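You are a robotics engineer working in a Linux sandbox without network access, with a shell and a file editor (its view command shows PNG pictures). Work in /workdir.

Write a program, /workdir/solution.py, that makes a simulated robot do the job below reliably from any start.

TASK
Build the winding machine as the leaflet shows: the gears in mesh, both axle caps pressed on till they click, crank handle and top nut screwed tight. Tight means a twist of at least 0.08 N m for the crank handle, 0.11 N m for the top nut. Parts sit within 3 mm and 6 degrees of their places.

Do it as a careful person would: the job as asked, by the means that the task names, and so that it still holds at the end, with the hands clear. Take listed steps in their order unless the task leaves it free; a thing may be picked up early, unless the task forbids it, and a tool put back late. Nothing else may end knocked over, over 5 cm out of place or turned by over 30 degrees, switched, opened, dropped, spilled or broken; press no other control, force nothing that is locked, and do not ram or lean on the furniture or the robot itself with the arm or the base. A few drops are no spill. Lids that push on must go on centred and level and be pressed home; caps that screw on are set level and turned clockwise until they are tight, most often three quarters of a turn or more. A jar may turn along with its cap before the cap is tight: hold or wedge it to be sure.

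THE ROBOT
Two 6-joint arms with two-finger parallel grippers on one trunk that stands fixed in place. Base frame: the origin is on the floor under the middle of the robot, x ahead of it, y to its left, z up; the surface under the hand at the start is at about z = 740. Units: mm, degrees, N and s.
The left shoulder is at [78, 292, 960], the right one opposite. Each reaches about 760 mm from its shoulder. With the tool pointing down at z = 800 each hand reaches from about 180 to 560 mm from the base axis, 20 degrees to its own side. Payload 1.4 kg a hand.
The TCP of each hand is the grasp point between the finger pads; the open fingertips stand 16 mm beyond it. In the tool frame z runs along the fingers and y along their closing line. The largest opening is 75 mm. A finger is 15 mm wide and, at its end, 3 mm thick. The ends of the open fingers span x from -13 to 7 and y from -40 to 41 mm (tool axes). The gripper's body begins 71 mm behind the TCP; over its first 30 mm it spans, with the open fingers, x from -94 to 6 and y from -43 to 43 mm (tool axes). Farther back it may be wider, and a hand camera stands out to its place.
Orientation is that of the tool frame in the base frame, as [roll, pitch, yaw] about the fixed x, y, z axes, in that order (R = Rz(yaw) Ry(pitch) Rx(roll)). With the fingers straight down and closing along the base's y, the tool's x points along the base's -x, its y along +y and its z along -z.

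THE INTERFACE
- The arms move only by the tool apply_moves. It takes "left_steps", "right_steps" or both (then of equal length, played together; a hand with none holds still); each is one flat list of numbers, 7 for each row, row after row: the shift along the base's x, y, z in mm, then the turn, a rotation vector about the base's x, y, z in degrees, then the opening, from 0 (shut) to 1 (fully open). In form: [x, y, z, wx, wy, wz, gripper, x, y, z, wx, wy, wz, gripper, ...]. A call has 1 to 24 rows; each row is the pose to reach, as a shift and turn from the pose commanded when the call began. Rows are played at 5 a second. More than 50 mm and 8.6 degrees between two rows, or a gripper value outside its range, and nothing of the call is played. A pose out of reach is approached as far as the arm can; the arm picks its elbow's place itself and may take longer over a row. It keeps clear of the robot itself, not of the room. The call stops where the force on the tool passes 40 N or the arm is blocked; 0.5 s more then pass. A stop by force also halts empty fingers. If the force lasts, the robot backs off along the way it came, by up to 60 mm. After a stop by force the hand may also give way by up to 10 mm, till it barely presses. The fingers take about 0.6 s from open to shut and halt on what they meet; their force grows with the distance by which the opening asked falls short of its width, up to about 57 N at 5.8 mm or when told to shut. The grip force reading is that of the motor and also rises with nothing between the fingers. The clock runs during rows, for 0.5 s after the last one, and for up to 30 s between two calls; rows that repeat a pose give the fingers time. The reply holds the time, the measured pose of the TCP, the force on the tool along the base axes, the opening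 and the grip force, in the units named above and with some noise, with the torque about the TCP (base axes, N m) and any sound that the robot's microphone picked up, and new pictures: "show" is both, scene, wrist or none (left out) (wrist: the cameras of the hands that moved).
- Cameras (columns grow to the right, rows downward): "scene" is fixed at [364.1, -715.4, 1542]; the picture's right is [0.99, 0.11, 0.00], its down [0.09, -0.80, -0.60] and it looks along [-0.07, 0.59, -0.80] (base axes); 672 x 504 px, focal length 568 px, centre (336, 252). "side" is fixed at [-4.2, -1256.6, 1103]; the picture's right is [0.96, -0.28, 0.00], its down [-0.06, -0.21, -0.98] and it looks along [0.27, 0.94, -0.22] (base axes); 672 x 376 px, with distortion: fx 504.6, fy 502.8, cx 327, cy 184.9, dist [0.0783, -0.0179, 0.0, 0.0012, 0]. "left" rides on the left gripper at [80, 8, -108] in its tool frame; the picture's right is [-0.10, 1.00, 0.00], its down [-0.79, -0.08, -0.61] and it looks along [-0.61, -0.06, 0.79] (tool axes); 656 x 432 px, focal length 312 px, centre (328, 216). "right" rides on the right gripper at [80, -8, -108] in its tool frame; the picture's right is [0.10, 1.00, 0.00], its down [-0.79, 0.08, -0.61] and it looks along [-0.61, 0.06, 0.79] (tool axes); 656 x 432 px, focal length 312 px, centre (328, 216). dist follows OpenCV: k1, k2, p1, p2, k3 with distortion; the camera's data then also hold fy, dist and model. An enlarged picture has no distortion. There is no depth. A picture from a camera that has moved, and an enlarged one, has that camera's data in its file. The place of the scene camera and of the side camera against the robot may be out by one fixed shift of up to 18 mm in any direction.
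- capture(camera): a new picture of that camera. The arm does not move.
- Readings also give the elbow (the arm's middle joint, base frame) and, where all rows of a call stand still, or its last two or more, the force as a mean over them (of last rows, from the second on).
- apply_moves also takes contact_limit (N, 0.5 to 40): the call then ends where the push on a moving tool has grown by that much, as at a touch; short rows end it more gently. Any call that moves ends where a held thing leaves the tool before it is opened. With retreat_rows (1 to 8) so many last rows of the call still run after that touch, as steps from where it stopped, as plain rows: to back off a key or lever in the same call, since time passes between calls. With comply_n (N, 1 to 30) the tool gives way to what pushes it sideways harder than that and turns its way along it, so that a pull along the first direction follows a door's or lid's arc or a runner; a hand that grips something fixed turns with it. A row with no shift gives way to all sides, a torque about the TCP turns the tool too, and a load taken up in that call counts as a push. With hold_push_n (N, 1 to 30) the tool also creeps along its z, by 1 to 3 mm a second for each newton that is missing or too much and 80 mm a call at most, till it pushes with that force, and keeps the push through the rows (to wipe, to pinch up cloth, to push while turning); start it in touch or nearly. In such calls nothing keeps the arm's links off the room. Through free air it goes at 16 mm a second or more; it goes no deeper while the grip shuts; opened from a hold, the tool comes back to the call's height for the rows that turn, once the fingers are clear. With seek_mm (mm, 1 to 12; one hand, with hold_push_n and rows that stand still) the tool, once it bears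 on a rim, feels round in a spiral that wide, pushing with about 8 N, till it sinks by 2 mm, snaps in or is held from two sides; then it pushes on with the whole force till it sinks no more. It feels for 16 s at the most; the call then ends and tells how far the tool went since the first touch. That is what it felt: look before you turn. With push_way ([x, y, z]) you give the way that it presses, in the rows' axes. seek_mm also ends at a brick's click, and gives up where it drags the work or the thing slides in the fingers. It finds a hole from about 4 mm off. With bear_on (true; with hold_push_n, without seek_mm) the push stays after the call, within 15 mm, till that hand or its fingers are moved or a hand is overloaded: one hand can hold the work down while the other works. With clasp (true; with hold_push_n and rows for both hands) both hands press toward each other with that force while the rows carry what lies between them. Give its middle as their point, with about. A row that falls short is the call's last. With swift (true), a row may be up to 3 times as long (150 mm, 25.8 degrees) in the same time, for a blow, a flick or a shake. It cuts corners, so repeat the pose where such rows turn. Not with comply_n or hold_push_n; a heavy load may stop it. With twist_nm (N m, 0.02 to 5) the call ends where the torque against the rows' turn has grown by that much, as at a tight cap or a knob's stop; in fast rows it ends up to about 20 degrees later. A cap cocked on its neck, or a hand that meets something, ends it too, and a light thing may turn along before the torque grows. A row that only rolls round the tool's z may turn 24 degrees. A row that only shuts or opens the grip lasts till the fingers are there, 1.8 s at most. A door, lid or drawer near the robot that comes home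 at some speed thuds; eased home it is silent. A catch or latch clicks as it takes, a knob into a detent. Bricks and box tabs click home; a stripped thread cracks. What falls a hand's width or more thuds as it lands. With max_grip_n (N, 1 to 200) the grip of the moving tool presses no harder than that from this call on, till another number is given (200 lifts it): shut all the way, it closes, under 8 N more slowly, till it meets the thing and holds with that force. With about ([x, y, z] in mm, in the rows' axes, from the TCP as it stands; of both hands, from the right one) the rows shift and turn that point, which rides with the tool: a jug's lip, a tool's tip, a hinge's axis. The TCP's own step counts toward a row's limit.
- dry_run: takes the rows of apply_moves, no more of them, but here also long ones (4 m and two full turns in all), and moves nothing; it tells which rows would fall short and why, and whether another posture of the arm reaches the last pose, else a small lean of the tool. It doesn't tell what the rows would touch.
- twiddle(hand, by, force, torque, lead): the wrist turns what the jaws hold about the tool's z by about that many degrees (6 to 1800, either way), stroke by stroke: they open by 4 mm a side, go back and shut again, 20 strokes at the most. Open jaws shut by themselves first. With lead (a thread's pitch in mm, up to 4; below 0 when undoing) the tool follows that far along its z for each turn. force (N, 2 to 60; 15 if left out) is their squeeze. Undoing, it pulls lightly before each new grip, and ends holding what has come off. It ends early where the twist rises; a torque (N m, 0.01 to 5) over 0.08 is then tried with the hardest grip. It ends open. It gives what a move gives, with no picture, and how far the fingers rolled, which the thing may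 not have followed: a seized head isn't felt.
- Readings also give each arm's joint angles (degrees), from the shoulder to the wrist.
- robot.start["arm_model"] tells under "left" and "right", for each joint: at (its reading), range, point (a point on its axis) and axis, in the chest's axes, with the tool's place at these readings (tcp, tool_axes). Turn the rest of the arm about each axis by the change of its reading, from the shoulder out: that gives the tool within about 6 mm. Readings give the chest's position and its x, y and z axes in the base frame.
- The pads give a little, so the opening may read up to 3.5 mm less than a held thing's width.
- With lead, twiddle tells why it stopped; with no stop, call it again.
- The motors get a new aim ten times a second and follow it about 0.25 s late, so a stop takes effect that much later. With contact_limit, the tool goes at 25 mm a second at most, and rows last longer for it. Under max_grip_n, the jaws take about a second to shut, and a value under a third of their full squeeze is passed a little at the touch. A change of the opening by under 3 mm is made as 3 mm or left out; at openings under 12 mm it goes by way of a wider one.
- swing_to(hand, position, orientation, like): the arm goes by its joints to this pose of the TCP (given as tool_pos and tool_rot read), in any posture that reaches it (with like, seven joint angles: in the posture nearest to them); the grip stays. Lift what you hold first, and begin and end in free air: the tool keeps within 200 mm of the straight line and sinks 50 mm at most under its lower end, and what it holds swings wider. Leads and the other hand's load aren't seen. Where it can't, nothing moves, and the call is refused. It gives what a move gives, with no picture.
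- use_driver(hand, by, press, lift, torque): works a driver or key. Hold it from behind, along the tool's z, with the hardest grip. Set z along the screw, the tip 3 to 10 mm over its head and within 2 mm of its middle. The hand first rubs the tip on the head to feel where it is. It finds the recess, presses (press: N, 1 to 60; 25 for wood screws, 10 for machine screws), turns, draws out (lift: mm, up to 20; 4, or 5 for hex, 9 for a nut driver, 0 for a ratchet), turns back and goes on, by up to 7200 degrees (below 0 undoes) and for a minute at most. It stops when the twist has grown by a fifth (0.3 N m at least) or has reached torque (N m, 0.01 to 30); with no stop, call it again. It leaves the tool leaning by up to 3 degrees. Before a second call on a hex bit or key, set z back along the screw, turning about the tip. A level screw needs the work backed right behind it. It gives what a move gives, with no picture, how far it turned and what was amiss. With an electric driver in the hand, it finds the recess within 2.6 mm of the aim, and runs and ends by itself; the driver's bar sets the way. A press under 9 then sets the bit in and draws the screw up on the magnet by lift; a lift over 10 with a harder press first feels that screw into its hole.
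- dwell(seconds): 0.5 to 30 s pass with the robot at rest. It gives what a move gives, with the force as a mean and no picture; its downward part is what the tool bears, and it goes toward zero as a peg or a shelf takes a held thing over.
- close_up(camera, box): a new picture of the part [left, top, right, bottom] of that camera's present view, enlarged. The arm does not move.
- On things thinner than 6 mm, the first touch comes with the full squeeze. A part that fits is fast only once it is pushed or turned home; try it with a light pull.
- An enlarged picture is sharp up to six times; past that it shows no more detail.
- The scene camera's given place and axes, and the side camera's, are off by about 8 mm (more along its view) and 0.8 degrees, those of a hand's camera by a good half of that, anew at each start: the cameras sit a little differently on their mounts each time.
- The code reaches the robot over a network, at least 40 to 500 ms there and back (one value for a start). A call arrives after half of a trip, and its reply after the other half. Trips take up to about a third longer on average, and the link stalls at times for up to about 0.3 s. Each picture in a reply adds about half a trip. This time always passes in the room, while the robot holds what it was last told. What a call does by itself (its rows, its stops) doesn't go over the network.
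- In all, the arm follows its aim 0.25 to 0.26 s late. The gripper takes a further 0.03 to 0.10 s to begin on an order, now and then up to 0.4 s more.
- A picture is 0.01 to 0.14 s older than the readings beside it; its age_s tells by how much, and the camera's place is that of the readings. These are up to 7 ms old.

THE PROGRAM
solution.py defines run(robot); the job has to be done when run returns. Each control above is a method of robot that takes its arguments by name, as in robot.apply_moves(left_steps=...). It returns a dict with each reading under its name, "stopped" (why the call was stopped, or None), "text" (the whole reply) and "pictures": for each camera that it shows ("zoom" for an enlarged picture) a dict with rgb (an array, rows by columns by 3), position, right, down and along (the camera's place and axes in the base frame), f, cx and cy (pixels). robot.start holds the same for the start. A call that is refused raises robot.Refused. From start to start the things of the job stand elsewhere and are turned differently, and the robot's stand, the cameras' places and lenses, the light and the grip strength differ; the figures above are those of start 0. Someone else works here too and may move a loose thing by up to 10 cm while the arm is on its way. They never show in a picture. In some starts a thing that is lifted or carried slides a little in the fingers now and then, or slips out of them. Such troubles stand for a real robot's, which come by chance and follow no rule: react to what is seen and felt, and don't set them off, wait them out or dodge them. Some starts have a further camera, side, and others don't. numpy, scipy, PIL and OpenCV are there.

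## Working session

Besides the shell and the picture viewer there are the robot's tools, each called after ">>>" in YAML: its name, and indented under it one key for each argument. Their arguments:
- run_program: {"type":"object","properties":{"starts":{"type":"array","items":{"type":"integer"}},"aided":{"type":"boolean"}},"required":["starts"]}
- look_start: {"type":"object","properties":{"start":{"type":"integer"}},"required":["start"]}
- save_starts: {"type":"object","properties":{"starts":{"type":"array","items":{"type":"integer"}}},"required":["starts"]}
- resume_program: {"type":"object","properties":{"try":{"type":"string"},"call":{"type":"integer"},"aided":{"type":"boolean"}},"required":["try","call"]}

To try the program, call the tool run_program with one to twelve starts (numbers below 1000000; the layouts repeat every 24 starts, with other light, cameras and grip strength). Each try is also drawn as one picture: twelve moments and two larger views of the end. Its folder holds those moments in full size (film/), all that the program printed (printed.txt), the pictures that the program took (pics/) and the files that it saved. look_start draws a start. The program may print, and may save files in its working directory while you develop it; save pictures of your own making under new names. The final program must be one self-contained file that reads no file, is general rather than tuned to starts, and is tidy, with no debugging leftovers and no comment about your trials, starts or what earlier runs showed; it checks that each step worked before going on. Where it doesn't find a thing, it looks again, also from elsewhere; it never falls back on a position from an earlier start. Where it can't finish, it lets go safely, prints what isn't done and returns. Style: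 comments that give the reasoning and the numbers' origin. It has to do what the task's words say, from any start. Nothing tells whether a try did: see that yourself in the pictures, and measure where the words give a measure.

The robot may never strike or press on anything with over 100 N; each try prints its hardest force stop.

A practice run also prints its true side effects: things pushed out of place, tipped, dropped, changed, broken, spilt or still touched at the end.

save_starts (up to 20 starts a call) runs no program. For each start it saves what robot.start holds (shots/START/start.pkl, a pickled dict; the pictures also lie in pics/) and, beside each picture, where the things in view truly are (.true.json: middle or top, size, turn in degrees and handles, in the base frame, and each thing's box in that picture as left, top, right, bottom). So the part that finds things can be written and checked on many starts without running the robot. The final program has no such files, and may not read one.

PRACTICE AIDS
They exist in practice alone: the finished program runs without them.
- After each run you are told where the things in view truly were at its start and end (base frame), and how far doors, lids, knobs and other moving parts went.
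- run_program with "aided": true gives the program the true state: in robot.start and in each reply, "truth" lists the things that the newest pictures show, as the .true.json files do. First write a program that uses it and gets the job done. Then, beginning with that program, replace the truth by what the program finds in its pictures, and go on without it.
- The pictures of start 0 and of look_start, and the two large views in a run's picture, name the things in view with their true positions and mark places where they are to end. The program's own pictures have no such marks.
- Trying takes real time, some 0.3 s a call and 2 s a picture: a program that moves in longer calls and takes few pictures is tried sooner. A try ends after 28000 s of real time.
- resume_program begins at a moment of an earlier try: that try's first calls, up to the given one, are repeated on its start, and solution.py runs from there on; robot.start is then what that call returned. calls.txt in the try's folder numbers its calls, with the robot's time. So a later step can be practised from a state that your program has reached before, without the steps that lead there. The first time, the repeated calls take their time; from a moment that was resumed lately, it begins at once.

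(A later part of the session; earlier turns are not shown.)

```bash
cd /workdir; cat src/f_plan.py src/g_sight.py
```

```text
from e_parts import *

# ---------------------------------------------------------------- room for the hand, grasps and ways

YAWS = np.arange(0, 360, 10)
OPEN = 14.0  # the fingers open this much wider than the part
# What dry_run refuses: the robot's platform reaches to this x and z, its shoulders this far from their axes.
PLATFORM, SHOULDER = (186.0, 858.0), 80.0


def hand_corners(gap):
    y = gap / 2
    P = [(6, y, 15.5), (-5, y, 15.5), (6, y + 3, 15.5), (-5, y + 3, 15.5), (-16, y + 4, 1.6), (-42, y + 9, -21),
         (-68, y + 17, -39), (7, y + 9, -21), (-95, y + 22, -50), (7, y + 22, -50), (-95, 50, -85), (7, 50, -85),
         (-75, 30, -200), (-15, 30, -200), (45, 12, -113), (87, 16, -100), (104, 16, -117), (99, 16, -105), (87, 16, -134)]
    return np.vstack([P, np.array(P) * [1, -1, 1]])


class Scene:
    """What the hand and its load have to keep clear of, as far as it is known now."""

    def __init__(self, things, leaflet, skip=()):
        things = [t for t in things if t.known and t not in skip and not isinstance(t.parent, Arm)]
        self.slabs = [(inv(t.pose), t.shape.hi[:2] + 2, SLABS[t.shape]) for t in things if t.shape in SLABS]
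        skins = [(t, t.shape.skin()) for t in things]
        self.points = np.vstack([apply(t.pose, P[P[:, 2] > SLABS.get(t.shape, -2) + 1]) for t, P in skins]
                                + [np.zeros((1, 3))])
        self.leaflet = leaflet

    def ground(self, P):
        z = np.full(P.shape[:-1], TABLE)
        for back, half, height in self.slabs:
            z[np.all(np.abs(apply(back, P)[..., :2]) < half, -1)] = TABLE + height
        return z

    def headroom(self, Ts, gap):
        """How far each pose keeps the hand over table, boards and base, and off the leaflet and the robot."""
        P = np.einsum("nij,kj->nki", Ts[:, :3, :3], hand_corners(gap)) + Ts[:, None, :3, 3]
        x, y, z = P[..., 0], P[..., 1], P[..., 2]
        robot = np.minimum(np.maximum(x - PLATFORM[0], z - PLATFORM[1]), np.hypot(x - 60, np.abs(y) - 300) - SHOULDER)
        free = np.minimum(z - self.ground(P), robot - 2)
        if self.leaflet is not None:
            P = apply(inv(self.leaflet), P)
            free = np.minimum(free, np.clip(np.abs(P[..., 1]) - 230, 0, 80) - P[..., 0] - 8)
        return free.min(1)

    def distance(self, T, gap, load=None):
        """From the nearest thing; load is (shape, pose in the hand) and counts as its enclosing cylinder."""
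        P = self.points
        P = P[(np.abs(P[:, :2] - T[:2, 3]).max(1) < 190) & (P[:, 2] > T[2, 3] - (60 if load is None else 130))]
        P = apply(inv(T), P)
        free = hand_distance(P, gap).min(initial=40.0)
        if load is not None:
            shape, local = load
            P, low = apply(inv(local), P), apply(T @ local, shape.corners[::5])
            out = np.c_[np.hypot(P[:, 0], P[:, 1]) - shape.hi[:2].max(), np.abs(P[:, 2] - shape.mid[2]) - shape.mid[2]]
            free = min(free, out.max(1).min(initial=40.0), (low[:, 2] - self.ground(low)).min())
        return free


def grasp(floor, yaw, lean):
    """The tool's pose in a part's frame, with the fingertips' lowest corner at this height."""
    slant = np.radians(min(abs(lean), 45))
    return tool([0, 0, floor + 6.5 * np.cos(slant) + 6 * np.sin(slant)], yaw, lean) @ pose(
        -PAD - UP * 2 * (abs(lean) > 40))


class Options:
    """Tool poses to choose from, each of which has to be in reach and clear at every one of the rises (mm
    straight up). Costs count 'a little worse': tight room, joints near their ends, a twisted wrist."""

    def __init__(self, scene, arm, Ts, gap, rises=(0,), extra=0.0):
        self.scene, self.Ts, self.gap, self.rises, self.costs = scene, Ts, gap, rises, {}
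        room = scene.headroom(raised(Ts, min(rises)), gap)
        low, high = arm.solve(raised(Ts, min(rises))), arm.solve(raised(Ts, max(rises)))
        joints = np.minimum(leeway(low), leeway(high))
        self.rough = (extra + (np.maximum(25 - joints, 0) / 10) ** 2 + (low[:, 5] / 90) ** 2
                      + np.maximum(3 - room, 0) + np.where((joints < 5) | (room < 1.5), np.inf, 0))

    def cost(self, i):
        """Adds what takes long to reckon: the nearness of other things."""
        if i not in self.costs:
            free = 40.0 if np.isfinite(self.rough[i]) else 0.0
            for mm in self.rises:
                if free > 1.5:
                    free = min(free, self.scene.distance(raised(self.Ts[i], mm), self.gap))
            self.costs[i] = self.rough[i] + (max(10 - free, 0) / 4) ** 2 if free > 1.5 else np.inf
        return self.costs[i]

    def worst(self, i, window):
        """Where the poses go round an axis in the steps of YAWS: the worst within these steps of the i-th."""
        return max(self.cost((i + k) % len(self.Ts)) for k in window)

    def bound(self, window):
        return np.max([np.roll(self.rough, -k) for k in window], 0)

    def best(self, window=(0,), extra=0.0):
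        """The least cost and its pose, or None."""
        extra = np.broadcast_to(extra, len(self.Ts))
        cost, i = cheapest(self.bound(window) + extra, lambda i: self.worst(i, window) + extra[i])
        return cost, None if i is None else self.Ts[i]


def cheapest(rough, cost, limit=np.inf):
    """The least cost under the limit and its index (or None), given a lower bound for each."""
    best = None
    for i in np.argsort(rough, axis=None):
        if rough.flat[i] >= limit:
            break
        if cost(i) < limit:
            limit, best = cost(i), i
    return limit, best


def skeleton(hand, q):
    """Points along the middle of the forearm, wrist and hand."""
    T, points, _ = links(hand, q)
    return np.vstack([np.linspace(points[2], points[3], 6), points[4],
                      apply(T, [(-44, 0, -135), (-70, 0, -70), (-15, 0, -70), (0, 0, 0), (80, 0, -115)])])


def apart(hand, q, other):
    """How far this arm keeps from the other one, taking each to be 100 mm thick."""
    return np.linalg.norm(skeleton(hand, q)[:, None] - skeleton(other.hand, other.q), axis=2).min() - 100


def find_way(scene, arm, other, goal, gap, load=None):
    """Joint angles to pass through on the way to goal: straight if that is clear, else over a higher pose."""

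    def room(q):
        T = arm.true_pose(q) if q is arm.q or q is goal else shift @ fk(arm.hand, q + bend)
        return min(scene.distance(T, gap, load), scene.headroom(T[None], gap)[0], apart(arm.hand, q, other))

    def clear(a, b):
        n = int(np.linalg.norm((b - a) * [9, 8, 6, 4, 3, 2]) / 12) + 2
        for t in sorted(np.linspace(0, 1, n)[1:-1], key=lambda t: abs(t - 0.5)):
            q = a + t * (b - a)
            # Near its ends the way may be as tight as they are; elsewhere fast moves stray by up to 15 mm.
            want = min([22.0] + [r - 3 + 0.25 * np.linalg.norm((q - end) * [9, 8, 6, 4, 3, 2]) for end, r in ends])
            if room(q) < want:
                return False
        return True

    shift, bend = pose(arm.errors[24:]), arm.error_terms(goal) @ arm.errors[:24]
    ends = [(q, room(q)) for q in (arm.q, goal)]
    if clear(arm.q, goal):
        return [goal]
    random = np.random.default_rng(0)

    def higher(q, mm):
        up = ik(arm.hand, raised(fk(arm.hand, q), mm))
        return up if leeway(up) > 3 else q - [0, mm / 8, 0, 0, 0, 0]

    ways = [[higher((arm.q + goal) / 2, mm)] for mm in (40, 80, 130)]
    ways += [[higher(arm.q, mm), higher(goal, mm)] for mm in (30, 60, 100, 150, 200)]
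    ways += [[higher(q, random.uniform(20, 200)) + random.normal(0, 8, 6) for q in (arm.q, goal)] for _ in range(60)]
    for way in ways:
        stops = [arm.q, *way, goal]
        if leeway(np.array(way)).min() > 3 and all(map(clear, stops, stops[1:])):
            return stops[1:]
    raise Trouble(f"there is no clear way for the {arm.hand} arm")


@functools.cache
def grasps(shape, grip, lean):
    """The grasps (in the part's frame) at this lean from its axis, one for each of YAWS, and which of them
    meet the part with the pads alone."""
    floor, width, flats = grip
    G = np.array([grasp(floor, yaw, lean) for yaw in YAWS])
    skin = apply(inv(G[flats[0] // 10 if flats else 0]), shape.skin())
    fits = hand_distance(skin, width + OPEN).min() > 1.2 and hand_distance(skin, width).min() > -1.1
    return G, fits & np.isin(YAWS, flats or YAWS)


def grasp_options(scene, arm, shape, T, grip, lean, rises):
    G, fits = grasps(shape, grip, lean)
    # Fingers that close along a slope reach the part one before the other, and one of them is low.
    slope = np.degrees(np.arcsin(np.clip(np.abs((T @ G)[:, 2, 1]), 0, 1)))
    return Options(scene, arm, T @ G, grip[1] + OPEN, rises, np.where(fits, (slope / 15) ** 2, np.inf))
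from f_plan import *

# ---------------------------------------------------------------- following known things with the hands' cameras

FOUND = 0.42  # share of a shape's edges that a picture must show; fits in a wrong place stay near 0.25


class Sight:
    def __init__(self, robot):
        self.robot, self.belief = robot, Belief()
        self.arms = {hand: Arm(robot, hand, self.belief) for hand in SIDE}
        self.things = {name: Thing(self.belief, name, shape) for name, shape in KIT.items()}
        self.base, self.leaflet = self.things["base"], None
        lens = robot.start["pictures"]["left"]
        self.focal, self.frame = lens["f"], np.array(lens["rgb"].shape[1::-1], float)

    def scene(self, *skip):
        return Scene(self.things.values(), self.leaflet, skip)

    def zoom(self, arm, points, margin=6.0):
        """A picture enlarged as far as it still shows these points with a margin in mm."""
        P = apply(inv(arm.camera.pose), points)
        P[:, 2] = np.maximum(P[:, 2], 30)
        u, border = self.frame / 2 + self.focal * P[:, :2] / P[:, 2:], margin * self.focal / P[:, 2].mean()
        lo, hi = np.clip(u.min(0) - border, 0, self.frame), np.clip(u.max(0) + border, 0, self.frame)
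        half = np.clip(((hi - lo) / self.frame).max(), 1 / 6, 1) * self.frame / 2
        mid = np.clip((lo + hi) / 2, half, self.frame - half)
        return arm.picture(np.clip(np.r_[mid - half, mid + half], 0, np.tile(self.frame, 2)))

    def hiders(self, arm, thing):
        """What may stand between this arm's camera and the thing, with poses in the camera's frame."""
        if thing is arm.fingers:
            return []
        back = inv(arm.camera.pose)
        others = [a.fingers for a in self.arms.values()] + list(self.things.values())
        # Only the yarn guide stands in something; else a board that is known a little too high would hide edges.
        others = [o for o in others if SLABS.get(o.shape) != 6 or thing.shape is GUIDE]
        return [(o.shape, back @ o.pose) for o in others if o.known and o is not thing]

    def match(self, arm, pic, thing):
        """Fits the thing from where it is expected and, the more it is in doubt, from more places around."""
        T0, J, S = thing.seen_from(arm.camera)
        shape, others = thing.shape, self.hiders(arm, thing)
        mid, axis = apply(T0, shape.mid), T0[:3, 2]
        level = np.eye(3) - np.outer(axis, axis) * (shape.period == 0)
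        doubt = (np.sqrt(np.linalg.eigvalsh(S[:3, :3])[-1])
                 + np.radians(np.sqrt(np.linalg.eigvalsh(level @ S[3:, 3:] @ level)[-1])) * shape.radius * 0.6)
        random, root = np.random.default_rng(0), np.linalg.cholesky(S)
        starts = [T0] + [nudge(T0, root @ random.normal(size=6), mid) for _ in range(int(min(doubt / 1.2, 14)))]
        if shape.period and axis @ S[3:, 3:] @ axis > (shape.period / 5) ** 2:
            starts += [T0 @ spin(shape.period * share) for share in np.arange(-2, 4) / 6 if share]
        coarse = [mm for mm in (12, 7, 4, 2.5) if mm < max(2.6, 3.5 * doubt)]
        fits = sorted((fit(shape, T, pic, T0, S, others, coarse) for T in starts), key=lambda f: -f[1] * min(f[3], 40))
        T, score, C, count = max((fit(shape, f[0], pic, T0, S, others, (1.5, 0.8, 0.5)) for f in fits[:2]),
                                 key=lambda f: f[1] * min(f[3], 40))
        return score * min(count / 40, 1), (J, S, gap6(T, T0, shape.mid), C)

    def measure(self, arm, pic, thing, moved=None):
        """Learns from the picture where the thing is, and tells whether it was there. With moved (a
        covariance) it also tries whether the thing has shifted by about that much since it was last seen."""
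        score, found = self.match(arm, pic, thing)
        if moved is not None:
            thing.loosen(moved)
            again = self.match(arm, pic, thing)
            if again[0] > max(score + 0.05, FOUND):
                score, found = again
            else:
                thing.loosen(-moved)
        if score > FOUND:
            self.belief.learn(*found)
        return score > FOUND

    def look(self, arm, thing, moved=None, points=None):
        margin = 6 + 2 * np.sqrt(thing.seen_from(arm.camera)[2][:2, :2].trace())
        pic = self.zoom(arm, apply(thing.pose, thing.shape.corners) if points is None else points, margin)
        return self.measure(arm, pic, thing, moved)
```

```bash
cd /workdir; cat src/h_hands.py src/j_carry.py
```

```text
from g_sight import *

# ---------------------------------------------------------------- going, taking, fitting and letting go

SLID = spread((2.5, 1, 2.5), (3, 7, 4))  # how far a part may have slid in the fingers, in the tool's axes
SHOVED = spread((6, 6, 0.01), (0.01, 0.01, 3))  # how far the base may have been shifted unnoticed
NUDGED = spread((6, 6, 2), (5, 5, 10))  # the same for a loose part


class Lost(Trouble):
    """A thing is not where it was last seen."""

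    def __init__(self, thing):
        super().__init__(f"the {thing.name} is not where it was")
        self.thing = thing


class Hands(Sight):
    def other(self, arm):
        return self.arms["left" if arm.hand == "right" else "right"]

    def go(self, arm, T):
        if not arm.synced:
            arm.sync()
        goal, load = arm.joints_for(T), arm.held and (arm.held.shape, arm.held.local)
        for q in find_way(self.scene(), arm, self.other(arm), goal, arm.gap, load):
            arm.travel(q)

    def park(self, arm):
        arm.watching = None
        rest = tool([270, 400 * SIDE[arm.hand], 970])
        if np.linalg.norm(arm.pose[:3, 3] - rest[:3, 3]) > 40:
            self.go(arm, rest)

    def view(self, arm, point, distance, yaw=None, lean=10, past=(), across=None):
        """Goes where the camera has the point well over the fingertips, near this yaw and lean if it can.
        It looks past these things, and across this direction."""
        yaws, leans = (a.ravel() for a in np.meshgrid(YAWS[::2], np.arange(-10, 81, 15)))
        Ts = np.array([tool([0, 0, 0], *angles) for angles in zip(yaws, leans)])
        C = Ts @ arm.mount
        rays = 0.96 * C[:, :3, 2] - 0.28 * C[:, :3, 1]
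        Ts[:, :3, 3] = point - C[:, :3, 3] - rays * distance
        yaw = heading(arm.pose[:3, 1]) - 90 if yaw is None else yaw
        scene = self.scene()
        extra = (wrap(yaws - yaw) / 25) ** 2 + ((leans - lean) / 12) ** 2 + np.maximum(40 - scene.headroom(Ts, 75), 0)
        extra += [0 if apart(arm.hand, q, self.other(arm)) > 35 else np.inf for q in arm.solve(Ts)]
        for thing in past:
            back = inv(thing.pose)
            extra += 30 * thing.shape.hides(apply(back, point - rays * distance), apply(back, point))
        if across is not None:
            extra += 30 * (rays @ unit(across)) ** 4
        best = Options(scene, arm, Ts, 75, (-15, 10), extra).best()[1]
        if best is not None:
            self.go(arm, best)
        return best is not None

    def watch(self, arm, point, target):
        """Has the other hand's camera join in each check, from another side: one camera tells depth poorly."""
        other = self.other(arm)
        past = [arm.fingers] + [t for t in self.things.values() if t.known and t not in (arm.held, target)]
        if self.view(other, point, 300, -70 * SIDE[other.hand], 25, past, point - arm.camera.pose[:3, 3]):
            other.watching = target

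    def see(self, arm, thing, moved, points=None):
        if not self.look(arm, thing, moved, points):
            raise Lost(thing)

    def see_base(self, arm, near):
        """The base's axles and the edges around this point of it."""
        corners = apply(self.base.pose, BASE.corners)
        close = (np.linalg.norm((corners - near)[:, :2], axis=1) < 80) & (corners[:, 2] < near[2] + 30)
        self.see(arm, self.base, SHOVED, corners[close & (corners[:, 2] > TABLE + 10)])

    # -- taking and letting go

    def take(self, arm, part, G, width):
        """Takes the part with this grasp, looking at it anew on the way down."""
        planned = part.pose @ G
        self.park(self.other(arm))
        arm.grip(width + OPEN + 12)
        self.go(arm, raised(planned, 35))
        self.see(arm, part, NUDGED)
        if not part.shape.period:
            G = spin(heading((inv(part.pose) @ planned)[:3, 1]) - heading(G[:3, 1])) @ G
        if np.abs(gap6(part.pose @ G, planned, PAD) * [1, 1, 1, 1, 1, 0.4]).max() > 6:
            return False
        arm.line(raised(part.pose @ G, 18), about=PAD)
        arm.grip(width + OPEN)
        self.see(arm, part, NUDGED)
        arm.line(arm.dipped(part.pose @ G, -3, PAD), pace=7, about=PAD)
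        self.see(arm, part, NUDGED)
        arm.trim(part.pose @ G, PAD, 0.7)
        arm.dip(gap6(arm.pose, part.pose @ G, PAD)[2], PAD)
        self.clasp(arm, part, width)
        arm.rise(self.engaged(part) + 8, 5)
        arm.rise(25, 12)
        self.see(arm, part, SLID)
        return True

    def engaged(self, part):
        """How deep the part's foot is on an axle or in a socket."""
        P, foot = self.scene(part).points, part.pose[:3, 3]
        near = np.linalg.norm((P - foot)[:, :2], axis=1) < (20 if part.shape is GUIDE else 4.5)
        return P[near, 2].max(initial=foot[2]) - foot[2]

    def clasp(self, arm, part, width, newtons=45.0):
        arm.grip(0, newtons)
        # The pads give by up to 3.5 mm.
        gap = arm.gap
        if not -4.5 < gap - width < 3:
            arm.grip(width + OPEN)
            raise Trouble(f"the fingers closed to {gap:.0f} mm on the {part.name}")
        # Closing pads bring a part to their middle and lay its axis flat between them.
        local = inv(arm.pose) @ part.pose
        part.hand_to(arm, spread((0.7, 0.5, 0.6), (1.5, 2, 1.5)))
        pinch = local[:3, 3] + local[:3, 2] * ((PAD - local[:3, 3]) @ local[:3, 2])
        flat = rvec(tip_onto(local[:3, 2], local[:3, 2] * [1, 0, 1]))
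        part.local, arm.held = nudge(local, np.r_[0, -pinch[1], 0, flat], pinch), part

    def let_go(self, arm, parent):
        part = arm.held
        arm.grip(arm.gap + OPEN + 2)
        part.hand_to(parent, spread(0.6, 1.5))
        arm.held = None
        arm.strain()

    # -- fitting

    def fitted(self, arm, seat, period=0, near=None, guided=False):
        """The tool's pose that has the held part on the seat, turned as little as its fit allows. A part
        pivots easily between the pads, so once an axle guides it the hand need not lean after it."""
        local, now = arm.held.local, inv(seat) @ (arm.pose if near is None else near)
        if guided:
            upright = tip_onto(local[:3, 2] * [1, 0, 1], now[2, :3] * [1, 0, 1])
            local = nudge(local, np.r_[0, 0, 0, rvec(upright)], PAD)
        R = (now @ local)[:3, :3]
        yaw = heading((tip_onto(R[:, 2], UP) @ R)[:, 0])
        return seat @ spin(period * round(yaw / period) if period else yaw) @ inv(local)

    def offset(self, part, seat):
        """The part's foot in the seat's frame."""
        return (inv(seat) @ part.pose)[:3, 3]

    def check(self, arm, seat, touched=True):
        """Looks at the held part and at the base; contact may have bent the arm and rocked the base."""
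        if touched:
            arm.strain(0.2)
            arm.held.loosen(spread(0.2, (0.5, 1.5, 0.7)))
            self.base.loosen(spread((0.25, 0.25, 0.01), (0.01, 0.01, 0.15)))
        part, other = arm.held, self.other(arm)
        self.see(arm, part, SLID)
        if other.watching:
            # That camera has not moved, so its pictures hold the base still and show what the work does.
            other.watching.loosen(spread(0.05, (0.2, 0.2, 1.5 * touched)))
            pic = self.zoom(other, np.vstack([apply(t.pose, t.shape.corners) for t in (part, other.watching)]))
            for thing in (self.base, other.watching, part):
                self.measure(other, pic, thing)
        self.look(arm, other.watching) if other.watching else self.see_base(
            arm, apply(seat, [0, 0, self.offset(part, seat)[2]]))

    def enter(self, arm, seat, height, depth, period=0, near=None):
        """Takes the held part's foot straight down through a roomy opening at this height over the seat.
        seat is a function, since each picture betters what is known of it."""
        part = arm.held
        for attempt in range(3):
            for rise in (12, 4):
                arm.line(raised(self.fitted(arm, seat(), period, near), height + rise), rise, part.local[:3, 3])
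                self.check(arm, seat(), attempt > 0 and rise > 4)
            level = raised(self.fitted(arm, seat(), period, near), self.offset(part, seat())[2])
            arm.trim(level, part.local[:3, 3], 0.4, rolling=period > 0)
            if self.lower(arm, seat, height - depth, period, 2.5, False) < height - 1.5:
                return
        raise Trouble(f"the {part.name} does not go on")

    def ease(self, arm, seat, height, period=0, hover=2.5, guided=True, seek=True):
        """The same for a tight opening, from just over it: aims with the wrist and dips by the shoulder.
        If that fails twice and the work stands firm, the robot feels for the opening."""
        part = arm.held
        for attempt in range(5):
            over = self.offset(part, seat())[2] - height
            if over < -1.6:
                return
            if attempt == 2 and seek:
                arm.press(8, seek_mm=3)
            else:
                if attempt or not 0.7 < over < hover + 2:
                    goal = raised(self.fitted(arm, seat(), period, guided=guided), height)
                    arm.line(arm.dipped(goal, -hover, part.local[:3, 3]), 2.5, part.local[:3, 3], free=not attempt)
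                    self.check(arm, seat(), guided or attempt > 0)
                goal = raised(self.fitted(arm, seat(), period, guided=guided), height)
                arm.trim(goal, part.local[:3, 3], 0.22, rolling=period > 0)
                arm.dip(self.offset(part, seat())[2] - height + 3.5, part.local[:3, 3])
            self.check(arm, seat())
        if self.offset(part, seat())[2] > height - 1.6:
            raise Trouble(f"the {part.name} does not go on")

    def lower(self, arm, seat, height, period=0, pace=6.0, guided=True):
        """Slides the held part down and tells how high over the seat it then is."""
        arm.line(raised(self.fitted(arm, seat(), period, guided=guided), height), pace, PAD, free=False)
        self.check(arm, seat())
        return self.offset(arm.held, seat())[2]

    def leave(self, arm, seat, rise):
        """Lets the part slide the rest of its way, and tells how high over its seat it stays."""
        part = arm.held
        where = inv(seat()) @ part.pose
        self.let_go(arm, self.base)
        arm.rise(rise)
        return self.height(arm, part, seat, heading(where[:3, 0]), where[2, 3])

    def height(self, arm, part, seat, yaw, up_to):
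        """Finds a part that rests on its axle somewhere between its seat and this height."""
        self.see_base(arm, seat()[:3, 3])
        pic = self.zoom(arm, np.vstack([apply(raised(seat(), z), part.shape.corners) for z in (0, up_to)]))
        tries = []
        for z in np.arange(0, max(up_to, 0) + 3, 4):
            part.put(inv(self.base.pose) @ raised(seat(), z) @ spin(yaw), spread((0.3, 0.3, 1.5), (1, 1, 4)), self.base)
            tries.append((self.match(arm, pic, part)[0], part.local))
        part.local = max(tries, key=lambda t: t[0])[1]
        if not self.measure(arm, pic, part):
            raise Lost(part)
        return self.offset(part, seat())[2]
from i_find import *

# ---------------------------------------------------------------- getting a part into the right grasp

LEANS = (0, 10, -10, 20, -15, 30, -20, 40, -30, -40, 50, -50)
ABOVE_ALL = TABLE + 175  # the finished machine stands 158 mm high


class Seat:
    """Where a part goes, and what the hand needs there: room at these rises over it, and at the turns in
    window (steps of YAWS). turned(yaw) is the cost of seating the part at that yaw."""

    def __init__(self, place, rises, turned=np.zeros_like, window=(0,)):
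        self.place, self.rises, self.turned, self.window = place, rises, turned, window

    def __call__(self):
        return self.place()


@functools.cache
def hand_skin(gap):
    """Points on the hand's surface: 2 mm apart near the fingertips, 10 mm farther back."""
    fine = np.mgrid[-45:9:2, -gap / 2 - 11:gap / 2 + 11:1.5, -20:17:2].reshape(3, -1).T
    coarse = np.mgrid[-100:110:10, -60:61:10, -200:-19:10].reshape(3, -1).T
    return np.vstack([P[(hand_distance(P, gap) < 0.3) & (hand_distance(P, gap) > -depth)]
                      for P, depth in ((fine, 1.2), (coarse, 10))])


def backed(T, mm):
    return T @ pose([0, 0, -mm])


class Carry(Search):
    def plan(self, part, seat):
        """Cost, arm, grasp and width for taking the part so that the same grasp can seat it."""
        scene, best, limit = self.scene(part), None, np.inf
        turns = seat.turned(wrap(YAWS[None] - YAWS[:, None]))
        for lean in LEANS:
            for rank, grip in enumerate(GRIPS[part.shape]):
                for arm in self.arms.values():
                    take = grasp_options(scene, arm, part.shape, part.pose, grip, lean, (0, 15, 35))
                    put = grasp_options(scene, arm, part.shape, seat(), grip, lean, seat.rises)
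                    fixed = turns + (lean / 22) ** 2 + 2 * rank
                    limit, n = cheapest(
                        fixed + take.rough[:, None] + 1.5 * put.bound(seat.window),
                        lambda n: fixed.flat[n] + take.cost(n // 36) + 1.5 * put.worst(n % 36, seat.window), limit)
                    if n is not None:
                        best = arm, inv(part.pose) @ take.Ts[n // 36], grip[1]
        return limit, best

    def any_grasp(self, part, arms):
        """The easiest way to pick the part up as it lies, whatever comes after."""
        scene, tilt, found = self.scene(part), angle(part.pose[:3, 2], UP), [(np.inf, None)]
        for arm in arms:
            if tilt < 45:
                grips = [(grasp_options(scene, arm, part.shape, part.pose, grip, lean, (0, 15, 35)), grip[1])
                         for grip in GRIPS[part.shape] for lean in LEANS]
            elif part.shape in HOLDS:
                height, width = HOLDS[part.shape]
                Ts = np.array([part.pose @ tool([0, 0, height + higher], yaw, lean) @ pose(-PAD) for higher in (0, -1.5)
                               for yaw in (range(0, 360, 180) if part.shape is GUIDE else YAWS)
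                               for lean in ((-120, -105, -90, -75, -60, 60, 75, 90, 105, 120) if tilt < 135
                                            else (180, 165, -165, 150, -150, -135))])
                grips = [(Options(scene, arm, Ts, width + OPEN, (0, 15, 35), (Ts[:, 2, 1] / 0.2) ** 2), width)]
            else:
                grips = []
            for options, width in grips:
                cost, T = options.best(extra=8 * (1 + options.Ts[:, 2, 2]))
                found += [(cost, (arm, inv(part.pose) @ T, width))] if T is not None else []
        return min(found, key=lambda f: f[0])[1]

    def receptions(self, arm, part, seat):
        """The grasps with which this arm could seat the part, with their costs and widths."""
        scene, turns = self.scene(part), seat.turned(wrap(YAWS[None] - YAWS[:, None]))
        for rank, grip in enumerate(GRIPS[part.shape]):
            for lean in LEANS[:8]:
                put = grasp_options(scene, arm, part.shape, seat(), grip, lean, seat.rises)
                costs = (turns + [put.worst(j, seat.window) for j in range(36)]).min(1) + (lean / 22) ** 2 + 2 * rank
                for G, fits, cost in zip(*grasps(part.shape, grip, lean), costs):
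                    if fits and np.isfinite(cost):
                        yield cost, G, grip[1]

    def meeting(self, giver, seat):
        """The giver's pose, and the other hand's grasp and width, for passing the held part on."""
        part, taker, scene = giver.held, self.other(giver), self.scene()
        skin, ranked = apply(inv(part.local), hand_skin(round(giver.gap) + 2)), []
        for cost, G, width in self.receptions(taker, part, seat):
            P = apply(inv(G), skin)
            room = min(hand_distance(P, width).min(), hand_distance(P + [0, 0, 15], width + OPEN).min())
            if room > 0.5:
                ranked.append((cost + (max(6 - room, 0) / 1.2) ** 2, G, width))
        random, best, limit = np.random.default_rng(0), None, np.inf
        Ts = np.tile(np.eye(4), (20000, 1, 1))
        Ts[:, :3, :3] = Rotation.random(len(Ts), random_state=random).as_matrix()
        Ts[:, :3, 3] = random.uniform([300, -120, ABOVE_ALL + 10], [460, 120, ABOVE_ALL + 130], (len(Ts), 3))
        Ts = Ts[(leeway(giver.solve(Ts)) > 12) & (Ts[:, 1, 2] * SIDE[giver.hand] < 0.1)]
        gives = Options(scene, giver, Ts, 75, (-30,))
        for cost, G, width in sorted(ranked, key=lambda r: r[0])[:24]:
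            near, far = (Options(scene, taker, backed(Ts @ part.local @ G, mm), 75, (-30,)) for mm in (0, 100))

            def total(i):
                # Of the skeletons, the forearms and wrists must keep apart; the hands were tested above.
                a, b = (skeleton(arm.hand, arm.solve(T)) for arm, T in ((giver, Ts[i]), (taker, near.Ts[i])))
                room = min(np.linalg.norm(p[:8, None] - q, axis=2).min() for p, q in ((a, b), (b, a)))
                return cost + gives.cost(i) + near.cost(i) + far.cost(i) if room > 125 else np.inf

            limit, i = cheapest(cost + gives.rough + near.rough + far.rough, total, limit)
            if i is not None:
                best = Ts[i], G, width
        return best

    def hand_over(self, giver, T, G, width):
        part, taker = giver.held, self.other(giver)
        self.go(giver, T)
        self.see(giver, part, SLID)
        taker.grip(width + OPEN + 6)
        self.go(taker, backed(part.pose @ G, 100))
        for mm in (40, 16, 0, 0):
            if mm or np.linalg.norm(gap6(part.pose @ G, taker.pose, PAD)[:3]) > 1.2:
                taker.line(backed(part.pose @ G, mm), 5 + mm / 3, PAD)
                self.see(taker, part, SLID)
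        self.clasp(taker, part, width)
        giver.grip(giver.gap + OPEN + 6)
        giver.held = None
        giver.line(backed(giver.pose, 25), 8, free=False)
        taker.line(backed(taker.pose, 70), 20)
        self.see(taker, part, SLID)
        self.park(giver)

    def set_down(self, arm):
        """Puts the held part on a free, level spot toward the middle, upright if it stands and the grasp allows."""
        part, scene = arm.held, self.scene()
        axis, middle = part.local[:3, 2], np.mean([t.pose[:3, 3] for t in self.things.values() if t.shape in SLABS], 0)
        spots = np.mgrid[-120:121:20, -440:441:20, 0:1].reshape(3, -1).T + middle
        ring = np.array([rot([0, 0, a])[:, 0] for a in range(0, 360, 30)])
        ground = scene.ground(spots[:, None] + ring * (part.shape.radius + 8))
        around = scene.ground(spots[:, None] + ring * (part.shape.radius + 30)).max(1)
        spots[:, 2] = ground[:, 0]
        room = np.linalg.norm(spots[:, None, :2] - scene.points[::4, :2], axis=2).min(1) - part.shape.radius
        costs = (spots[:, 1] / 120) ** 2 + ((spots[:, 0] - 380) / 70) ** 2 + (np.maximum(60 - room, 0) / 12) ** 2
        costs[(np.ptp(ground, axis=1) > 0) | (around > TABLE + 10) | (room < 15)] = np.inf
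        chosen = np.argsort(costs)[:30]
        downs = [-axis] * (part.shape not in (HANDLE, GUIDE)) + [unit(UP - axis * axis[2])] * (part.shape in HOLDS) + [axis]
        for down in downs:
            R = tip_onto(tool([0, 0, 0])[:3, :3] @ down, -UP) @ tool([0, 0, 0])[:3, :3]
            P = apply(pose(R=R) @ part.local, part.shape.corners)
            rest = pose(-np.r_[P.mean(0)[:2], P[:, 2].min()], R)
            Ts = np.array([pose(spots[i]) @ spin(yaw) @ rest for i in chosen for yaw in YAWS[::2]])
            T = Options(scene, arm, Ts, arm.gap + OPEN, (0, 40), np.repeat(costs[chosen], 18)).best()[1]
            if T is not None:
                self.go(arm, raised(T, 40))
                arm.line(raised(T, 6), about=PAD)
                arm.dip(gap6(arm.pose, T, PAD)[2] + 1.5, PAD)
                self.let_go(arm, None)
                arm.rise(60)
                return
        raise Trouble(f"there is no free spot for the {part.name}")

    def obtain(self, part, seat):
        """Gets the part into a grasp that can seat it. One that lies or stands on its head is passed from
        hand to hand; one that no single grasp serves is first moved to an easier spot."""
        for _ in range(6):
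            if part.parent is None:
                self.find(part)
            if not part.shape.period and angle(part.pose[:3, 2], UP) > 3:
                # A round part's own yaw is free: chosen so that one of YAWS closes the fingers level.
                part.local = part.local @ spin(heading(part.pose[2, :3]))
            upright = angle(part.pose[:3, 2], UP) < 45
            direct = self.plan(part, seat)[1] if upright else None
            givers = [a for a in self.arms.values() if not upright and any(self.receptions(self.other(a), part, seat))]
            plan = direct or self.any_grasp(part, givers) or self.any_grasp(part, self.arms.values())
            if plan is None:
                raise Trouble(f"no hand can take the {part.name}")
            arm = plan[0]
            if not self.take(arm, part, *plan[1:]):
                continue
            if direct:
                return arm
            meeting = arm in givers and self.meeting(arm, seat)
            if meeting:
                self.hand_over(arm, *meeting)
                return self.other(arm)
            self.set_down(arm)
        raise Trouble(f"no grasp suits the {part.name}")

    def bring(self, arm, seat, height):
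        """Takes the held part to this height over its seat, checking from above that the base is still there."""
        for _ in range(3):
            Ts = np.array([seat() @ spin(yaw) @ inv(arm.held.local) for yaw in YAWS])
            T = Options(self.scene(), arm, Ts, arm.gap + OPEN, seat.rises).best(seat.window, seat.turned(wrap(YAWS)))[1]
            if T is None:
                break
            heights = [z for z in np.arange(height, ABOVE_ALL - seat()[2, 3], 10) if leeway(arm.solve(raised(T, z))) > 8]
            self.go(arm, raised(T, max(heights, default=height)))
            self.see(arm, arm.held, SLID)
            if self.look(arm, self.base, SHOVED):
                if heights:
                    self.go(arm, raised(self.fitted(arm, seat(), 0, T), height))
                return T
            self.find_slab(self.other(arm), self.base, *self.base.pose[:2, 3])
            self.park(self.other(arm))
        raise Trouble(f"the {arm.held.name} can't be brought to its place in this grasp")
```

```bash
cd /workdir; cat src/k_job.py src/l_run.py
```

```text
from j_carry import *

# ---------------------------------------------------------------- the leaflet's steps

TEETH = {SPINDLE: 12, IDLER: 16, LARGE: 36}
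WASHER = DECK + 2  # the gears rest on washers
HOME = 2.0  # a part seen no higher than this over its seat is home; the task allows 3 mm
TURNED = spread((2, 2, 1), 0.2)  # how far a stroke may shift what it turns


def quarters(yaw):
    return np.where(yaw % 90, np.inf, 0)


class Steps(Carry):
    def on_base(self, x, z):
        return lambda: self.base.pose @ pose([x, 0, z])

    def on_spindle(self, z):
        return lambda: self.things["spindle gear"].pose @ pose([0, 0, z])

    def meshing(self, shape, x, mate):
        """The seat that is turned so that a tooth faces a gap of the mate, which lies toward -x."""
        def place():
            yaw = heading((inv(self.base.pose) @ mate.pose)[:3, 0])
            return self.on_base(x, WASHER)() @ spin(180 - (TEETH[mate.shape] * yaw + 180) / TEETH[shape])

        def awkward(yaw):
            """The crank's insert should end up well away from the spindle and within a hand's easy reach."""
            turn = np.radians(yaw)[..., None]
            P = apply(place(), CRANK * (np.cos(turn) * [1, 0, 0] + np.sin(turn) * [0, 1, 0]))
            stack = np.linalg.norm(P - self.on_base(TALL_X, WASHER)()[:3, 3], axis=-1)
            reach = np.hypot(P[..., 0] - 60, np.abs(P[..., 1]) - 300)
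            return sum((np.maximum(excess, 0) / 15) ** 2 for excess in (145 - stack, reach - 440, 320 - P[..., 0]))

        return Seat(place, (0, 20, 50), awkward if shape is LARGE else np.zeros_like, (-1, 0, 1))

    # -- parts that slide on; the heights are those of the openings over each seat

    def put_spindle(self, arm, seat):
        there = self.bring(arm, seat, 145)
        self.enter(arm, seat, 127.5, 6.5, near=there)
        self.ease(arm, seat, 118)
        self.lower(arm, seat, 4)
        self.leave(arm, seat, 85)

    def put_gear(self, arm, seat):
        part, pitch = arm.held, 360 / TEETH[arm.held.shape]
        mate = self.things["idler gear" if part.shape is LARGE else "spindle gear"]
        self.bring(arm, seat, 52)
        self.check(arm, seat(), False)
        self.enter(arm, seat, 31.5, 6.5, pitch)
        self.ease(arm, seat, 22)
        for miss in (0, 0.3, -0.3):
            def turned():
                return seat() @ spin(miss * pitch)

            self.lower(arm, turned, 13, pitch, pace=3)
            self.look(arm, mate, spread(0.1, (0.3, 0.3, 4)))
            arm.trim(raised(self.fitted(arm, turned(), pitch, guided=True), 12), part.local[:3, 3], 0.3, rolling=True)
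            if self.lower(arm, turned, 0, pitch, pace=3) < 6:
                break
        self.leave(arm, seat, 40)

    def put_plate(self, arm, seat):
        self.bring(arm, seat, 105)
        self.check(arm, seat(), False)
        self.enter(arm, seat, 27.4, 7, 90)
        self.lower(arm, seat, 5, 90, pace=4)
        self.leave(arm, seat, 85)

    def read_recess(self, arm):
        """Shows the core's underside to the other hand's camera, to see how its square recess is turned."""
        part, other, s = arm.held, self.other(arm), SIDE[arm.hand]
        Ts = np.array([pose([x, 70 * s, 1020], rot([-50 * s, 0, 0])) @ spin(yaw) @ inv(part.local)
                       for x in (340, 300, 380) for yaw in YAWS])
        self.go(arm, Options(self.scene(), arm, Ts, arm.gap).best()[1])
        self.see(arm, part, SLID)
        self.view(other, part.pose[:3, 3], 215, 85 * s, 65)
        pic, tries = self.zoom(other, apply(part.pose, CORE.corners), 15), []
        self.measure(other, pic, part, SLID)
        local = part.local
        for yaw in range(0, 90, 8):
            part.put(local @ spin(yaw), spread(0.5, 4), arm)
            tries.append((self.match(other, pic, part)[0], part.local))
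        print('recess', np.round([t[0] for t in tries], 2))
        part.local = max(tries, key=lambda t: t[0])[1]
        if not self.measure(other, pic, part):
            raise Trouble("the core's recess is not to be seen")
        self.park(other)

    def put_core(self, arm, seat):
        self.read_recess(arm)
        self.bring(arm, Seat(seat, seat.rises, quarters), 88)
        self.check(arm, seat(), False)
        self.enter(arm, seat, 71.2, 12, 90)
        self.enter(arm, seat, 11.4, 6, 90)
        self.lower(arm, seat, 0, 90, pace=3)
        self.leave(arm, seat, 45)

    def put_guide(self, arm, seat):
        self.bring(arm, seat, 45)
        self.check(arm, seat(), False)
        self.enter(arm, seat, 15, 5, 180)
        self.lower(arm, seat, -1, 180, pace=3)
        self.leave(arm, seat, 50)

    # -- caps

    def hover(self, arm, seat, height):
        arm.line(raised(self.fitted(arm, seat()), height), about=PAD)
        self.check(arm, seat(), False)

    def snap(self, arm, point):
        """Presses ever harder, short of the robot's 40 N stop, and tells whether a click was heard."""
        q, arm.sounds = arm.q, []
        for newtons in (10, 18, 25, 32):
            if not arm.sounds:
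                arm.push(q, point, newtons)
                print('push', newtons, arm.reply[arm.hand + '_force'], arm.sounds)
        arm.push(arm.q, point, 0)
        return bool(arm.sounds)

    def put_cap(self, arm, seat):
        part = arm.held
        self.bring(arm, seat, 35)
        self.hover(arm, seat, 18)
        self.ease(arm, seat, 8.5, guided=False)
        arm.dip(self.offset(part, seat())[2] + 1, part.local[:3, 3])
        arm.grip(0)
        if self.snap(arm, part.local[:3, 3]):
            self.fast.add(part)
        self.leave(arm, seat, 35)

    def press_cap(self, part, seat):
        """A cap that slid in the fingers before it clicked is pressed home with their shut tips."""
        tip, scene, found = np.array([1.0, 0, 15]), self.scene(part), []
        Ts = np.array([tool(apply(part.pose, [0, 0, 13.6]), yaw, lean) @ pose(-tip) for yaw in YAWS for lean in (0, 12, 24)])
        for arm in self.arms.values():
            found.append((*Options(scene, arm, Ts, 0, (-3, 35), np.tile([0, 1, 3], 36)).best(), arm))
        _, T, arm = min(found, key=lambda f: f[0])
        if T is None:
            raise Trouble(f"no hand has room to press the {part.name}")
        T = inv(part.pose) @ T
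        self.park(self.other(arm))
        self.go(arm, raised(part.pose @ T, 35))
        self.see_base(arm, part.mid)
        arm.grip(0)
        arm.line(arm.dipped(part.pose @ T, -4, tip), 7, tip)
        arm.trim(part.pose @ T, tip, 0.7)
        arm.dip(gap6(arm.pose, part.pose @ T, tip)[2] + 1.5, tip)
        clicked = self.snap(arm, tip)
        arm.rise(35)
        arm.grip(45)
        if self.height(arm, part, seat, 0, 8) < 0.5 or clicked:
            self.fast.add(part)

    # -- threads

    def lifts(self, arm):
        """A light pull: tells whether the held part comes up with it."""
        low = arm.pose[2, 3]
        arm.line(raised(arm.pose, 7), 3, free=False)
        print('rose', arm.pose[2, 3] - low)
        if arm.pose[2, 3] - low > 3.5:
            return True
        arm.line(raised(arm.pose, low - arm.pose[2, 3]), 3, free=False)
        return False

    def start_thread(self, arm, seat, height):
        """Sets the held part on its thread and turns it until a light pull no longer lifts it."""
        part = arm.held
        for _ in range(4):
            self.hover(arm, seat, height + 9)
            goal = raised(self.fitted(arm, seat()), height)
            arm.line(arm.dipped(goal, -3, part.local[:3, 3]), 3, part.local[:3, 3])
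            self.check(arm, seat(), False)
            arm.trim(raised(self.fitted(arm, seat()), height), part.local[:3, 3], 0.22)
            arm.dip(self.offset(part, seat())[2] - height + 4, part.local[:3, 3])
            self.check(arm, seat())
            start = raised(self.fitted(arm, seat()), self.offset(part, seat())[2] - 3)
            arm.turn(seat(), inv(seat()) @ start, 0, -40, free=False, relax=False)
            if not self.lifts(arm):
                self.check(arm, seat())
                self.leave(arm, seat, 35)
                return
            arm.rise(10)
            arm.turn(seat(), inv(seat()) @ arm.pose, 0, 40)
        raise Trouble(f"the {part.name} does not take its thread")

    def put_nut(self, arm, seat):
        self.bring(arm, seat, 40)
        self.start_thread(arm, seat, 10.5)

    def see_crank(self):
        """The gears may have turned since they were put on."""
        gear = self.things["large gear"]
        for arm in sorted(self.arms.values(), key=lambda a: -gear.mid[1] * SIDE[a.hand]):
            self.park(self.other(arm))
            if self.view(arm, gear.mid, 260, -30 * SIDE[arm.hand], 0, [self.things[n] for n in ("yarn plate", "winding core")]):
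                self.see(arm, self.base, SHOVED)
                gear.loosen(spread(0, (0, 0, 4)))
                pic = self.zoom(arm, apply(gear.pose, LARGE.corners))
                if self.measure(arm, pic, gear) and self.find_insert(arm, pic, gear):
                    return
        raise Trouble("the large gear's insert is not to be seen")

    def put_handle(self, arm, seat):
        self.bring(arm, seat, 40)
        self.watch(arm, apply(seat(), [0, 0, 20]), self.things["large gear"])
        self.start_thread(arm, seat, 8)

    def surround(self, part):
        """Puts an open hand at the start of the best clockwise stroke that has room; gives arm, grasp and degrees."""
        part.local = pose(part.local[:3, 3])
        scene, grip, best = self.scene(part), GRIPS[part.shape][0], (0,)
        for lean in (0, 15, -15, 25, 35, -30):
            for arm in self.arms.values():
                options = grasp_options(scene, arm, part.shape, part.pose, grip, lean, (-6, 5, 35))
                for i, n in ((i, n) for i in range(36) for n in range(4, 17, 2)):
                    worth = n * (1 - abs(lean) / 70)
                    if worth > best[0]:
                        worth /= 1 + options.worst(i, range(-n, 1)) / 12
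                    if worth > best[0]:
                        best = worth, arm, inv(part.pose) @ options.Ts[i], 10 * n
        if not best[0]:
            raise Trouble(f"no hand has room to turn the {part.name}")
        _, arm, G, span = best
        print('stroke', arm.hand, span, angle(G[:3, 2], -UP))
        self.park(self.other(arm))
        arm.grip(grip[1] + OPEN + 6)
        self.go(arm, raised(part.pose @ G, 35))
        self.see_base(arm, part.mid)
        self.see(arm, part, 9 * TURNED)
        arm.line(raised(part.pose @ G, 12), about=PAD)
        self.see(arm, part, TURNED)
        arm.line(part.pose @ G, 5, PAD)
        return arm, G, span

    def tighten_nut(self, part, seat):
        """The nut runs 6.5 turns of 1 mm. Once it is home the pads slip on it, and squeezing with 35 N they
        slip at about 0.27 N m, over twice what is asked. So it is tight when further strokes don't lower it."""
        arm, G, span = self.surround(part)
        heights, back = [], int(np.ceil(400 / span))
        while self.turned[part] < 12 * 360:
            part.loosen(spread((0, 0, 0.8), 0))
            self.base.loosen(spread((0.5, 0.5, 0), (0, 0, 0.3)))
            self.see(arm, part, TURNED)
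            heights.append(self.offset(part, seat())[2])
            print('turned', self.turned[part], f'{heights[-1]:.2f}', arm.reply[arm.hand + '_wrist_torque'])
            if (self.turned[part] > 7.5 * 360 and heights[-1] < HOME and len(heights) > back
                    and heights[-1 - back] - heights[-1] < 0.5):
                self.fast.add(part)
                break
            axis = pose(part.pose[:3, 3], self.base.pose[:3, :3])
            arm.grip(0, 35)
            arm.turn(axis, G, 0, -span, free=False)
            self.turned[part] += span
            arm.grip(arm.gap + OPEN + 2)
            arm.turn(axis, G, -span, 0)
        arm.rise(35)

    def tighten_handle(self, part, seat):
        """The handle runs about four turns. Once it is home it takes the gear along, which drags the hand
        sideways; the arm resists 10 mm of that with about 4 N, which on the crank's 38 mm is 0.15 N m.
        Turning in short steps stops the hand before it is dragged much farther."""
        gear, planned = self.things["large gear"], None
        while part not in self.fast and self.turned[part] < 9 * 360:
            if planned is None:
                (arm, G, span), planned = self.surround(part), part.mid
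            part.loosen(spread(1, 0))
            self.see(arm, part, TURNED)
            axis, out = pose(part.pose[:3, 3], self.base.pose[:3, :3]), []
            clockwise = unit(np.cross(part.mid - gear.mid, UP))
            arm.grip(0, 40)
            for end in range(20, span + 1, 20):
                arm.turn(axis, G, 20 - end, -end, free=False, relax=False)
                self.turned[part] += 20
                drag = (apply(arm.pose, PAD) - part.mid) * [1, 1, 0]
                out.append(f"{drag @ clockwise:.1f}/{np.linalg.norm(drag):.0f}:{arm.reply[arm.hand + '_wrist_torque'][2]:.2f}")
                if drag @ clockwise > 10 or np.linalg.norm(drag) > 14:
                    if self.turned[part] > 2.5 * 360:
                        self.fast.add(part)
                    break
            print('turned', self.turned[part], f'{part.local[2, 3]:.1f}', *out)
            arm.send([arm.command(arm.q)])
            arm.grip(arm.gap + OPEN + 2)
            part.local = inv(self.base.pose) @ pose(drag) @ part.pose
            if end < span or part in self.fast or np.linalg.norm((part.mid - planned)[:2]) > 5:
                arm.rise(45)
                planned = None
            else:
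                arm.turn(pose(drag) @ axis, G, -span, 0)
from k_job import *

# ---------------------------------------------------------------- the whole job, and what to do when a step fails


class Job(Steps):
    def __init__(self, robot):
        super().__init__(robot)
        self.fast, self.turned = set(), collections.Counter()
        spindle, idler, large = (self.things[name + " gear"] for name in ("spindle", "idler", "large"))
        screwing = dict(window=(0, -2, -4))
        # In the leaflet's order: part, seat, how it is put there, and how it is made fast.
        self.steps = [
            ("spindle gear", Seat(self.on_base(TALL_X, WASHER), (5, 40, 80, 145)), self.put_spindle, None),
            ("idler gear", self.meshing(IDLER, IDLER_X, spindle), self.put_gear, None),
            ("large gear", self.meshing(LARGE, LARGE_X, idler), self.put_gear, None),
            ("first cap", Seat(self.on_base(IDLER_X, DECK + 24.5), (0, 15, 35)), self.put_cap, self.press_cap),
            ("second cap", Seat(self.on_base(LARGE_X, DECK + 24.5), (0, 15, 35)), self.put_cap, self.press_cap),
            ("yarn plate", Seat(self.on_spindle(40.3), (6, 40, 105), quarters), self.put_plate, None),
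            ("winding core", Seat(self.on_spindle(56.3), (0, 40, 88), window=(-5, -2, 0, 2, 5)), self.put_core, None),
            ("top nut", Seat(self.on_base(TALL_X, DECK + 118), (5, 20, 40), **screwing), self.put_nut, self.tighten_nut),
            ("crank handle", Seat(lambda: pose(apply(large.pose, [CRANK, 0, 2]), self.base.pose[:3, :3]), (4, 20, 40),
                                  **screwing), self.put_handle, self.tighten_handle),
            ("yarn guide", Seat(self.on_base(SOCKET_X, DECK - 15), (0, 20, 45),
                                lambda yaw: np.where(yaw % 180, np.inf, 0)), self.put_guide, None)]

    def holder(self):
        return next((arm for arm in self.arms.values() if arm.held), None)

    def free_hands(self, seat):
        """Gets both hands out of whatever they touch. A part that is fast is left on, a loose one lifted off."""
        for arm in self.arms.values():
            part, arm.watching = arm.held, None
            arm.send([arm.command(arm.q)])
            if part and part.parent is not arm:
                arm.held = None
            elif part and arm.gap < 8:
                part.hand_to(None, spread(0, 0))
                arm.held, part.known = None, False
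        for arm in sorted(self.arms.values(), key=lambda a: a.held is not None):
            part = arm.held
            if part and self.engaged(part) > 0 and not self.lifts(arm):
                self.leave(arm, seat, 40)
            elif part:
                arm.rise(self.engaged(part) + 30)
            else:
                arm.grip(min(max(arm.gap, 30) + OPEN, 75))
                arm.line(backed(arm.pose, 12), 6, free=False) if arm.pose[2, 2] > -0.5 else None
                arm.rise(np.clip(ABOVE_ALL - arm.pose[2, 3], 10, 80))

    def recover(self, part, seat, regrip):
        self.free_hands(seat)
        holder = self.holder()
        if holder and not any(self.look(holder, part, doubt) for doubt in (SLID, 9 * SLID)):
            regrip = True
        arm = self.other(holder) if holder else self.arms["left" if self.base.mid[1] > 0 else "right"]
        self.find_slab(arm, self.base, *self.base.pose[:2, 3])
        if holder:
            self.park(arm)
            if regrip:
                self.set_down(holder)
        elif part.parent is self.base:
            self.view(arm, part.mid, 260)
            try:
                self.height(arm, part, seat, heading((inv(seat()) @ part.pose)[:3, 0]), self.offset(part, seat())[2] + 4)
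            except Lost:
                part.hand_to(None, spread(0, 0))

    def build(self, name, seat, put, fasten):
        part = self.things[name]

        def placed():
            return part.parent is self.base and (fasten or self.offset(part, seat())[2] < HOME)

        for attempt in range(6):
            try:
                if attempt:
                    self.recover(part, seat, attempt % 2 == 0)
                if part.shape is HANDLE and not placed() and not self.holder():
                    self.see_crank()
                if not placed():
                    put(self.holder() or self.obtain(part, seat), seat)
                if fasten and part not in self.fast:
                    fasten(part, seat)
                if placed() and (not fasten or part in self.fast):
                    return
                print(f"The {name} is not home yet.")
            except (Trouble, self.robot.Refused) as trouble:
                print(f"At the {name}: {trouble}.")
        raise Trouble(f"the {name} could not be fitted")
```

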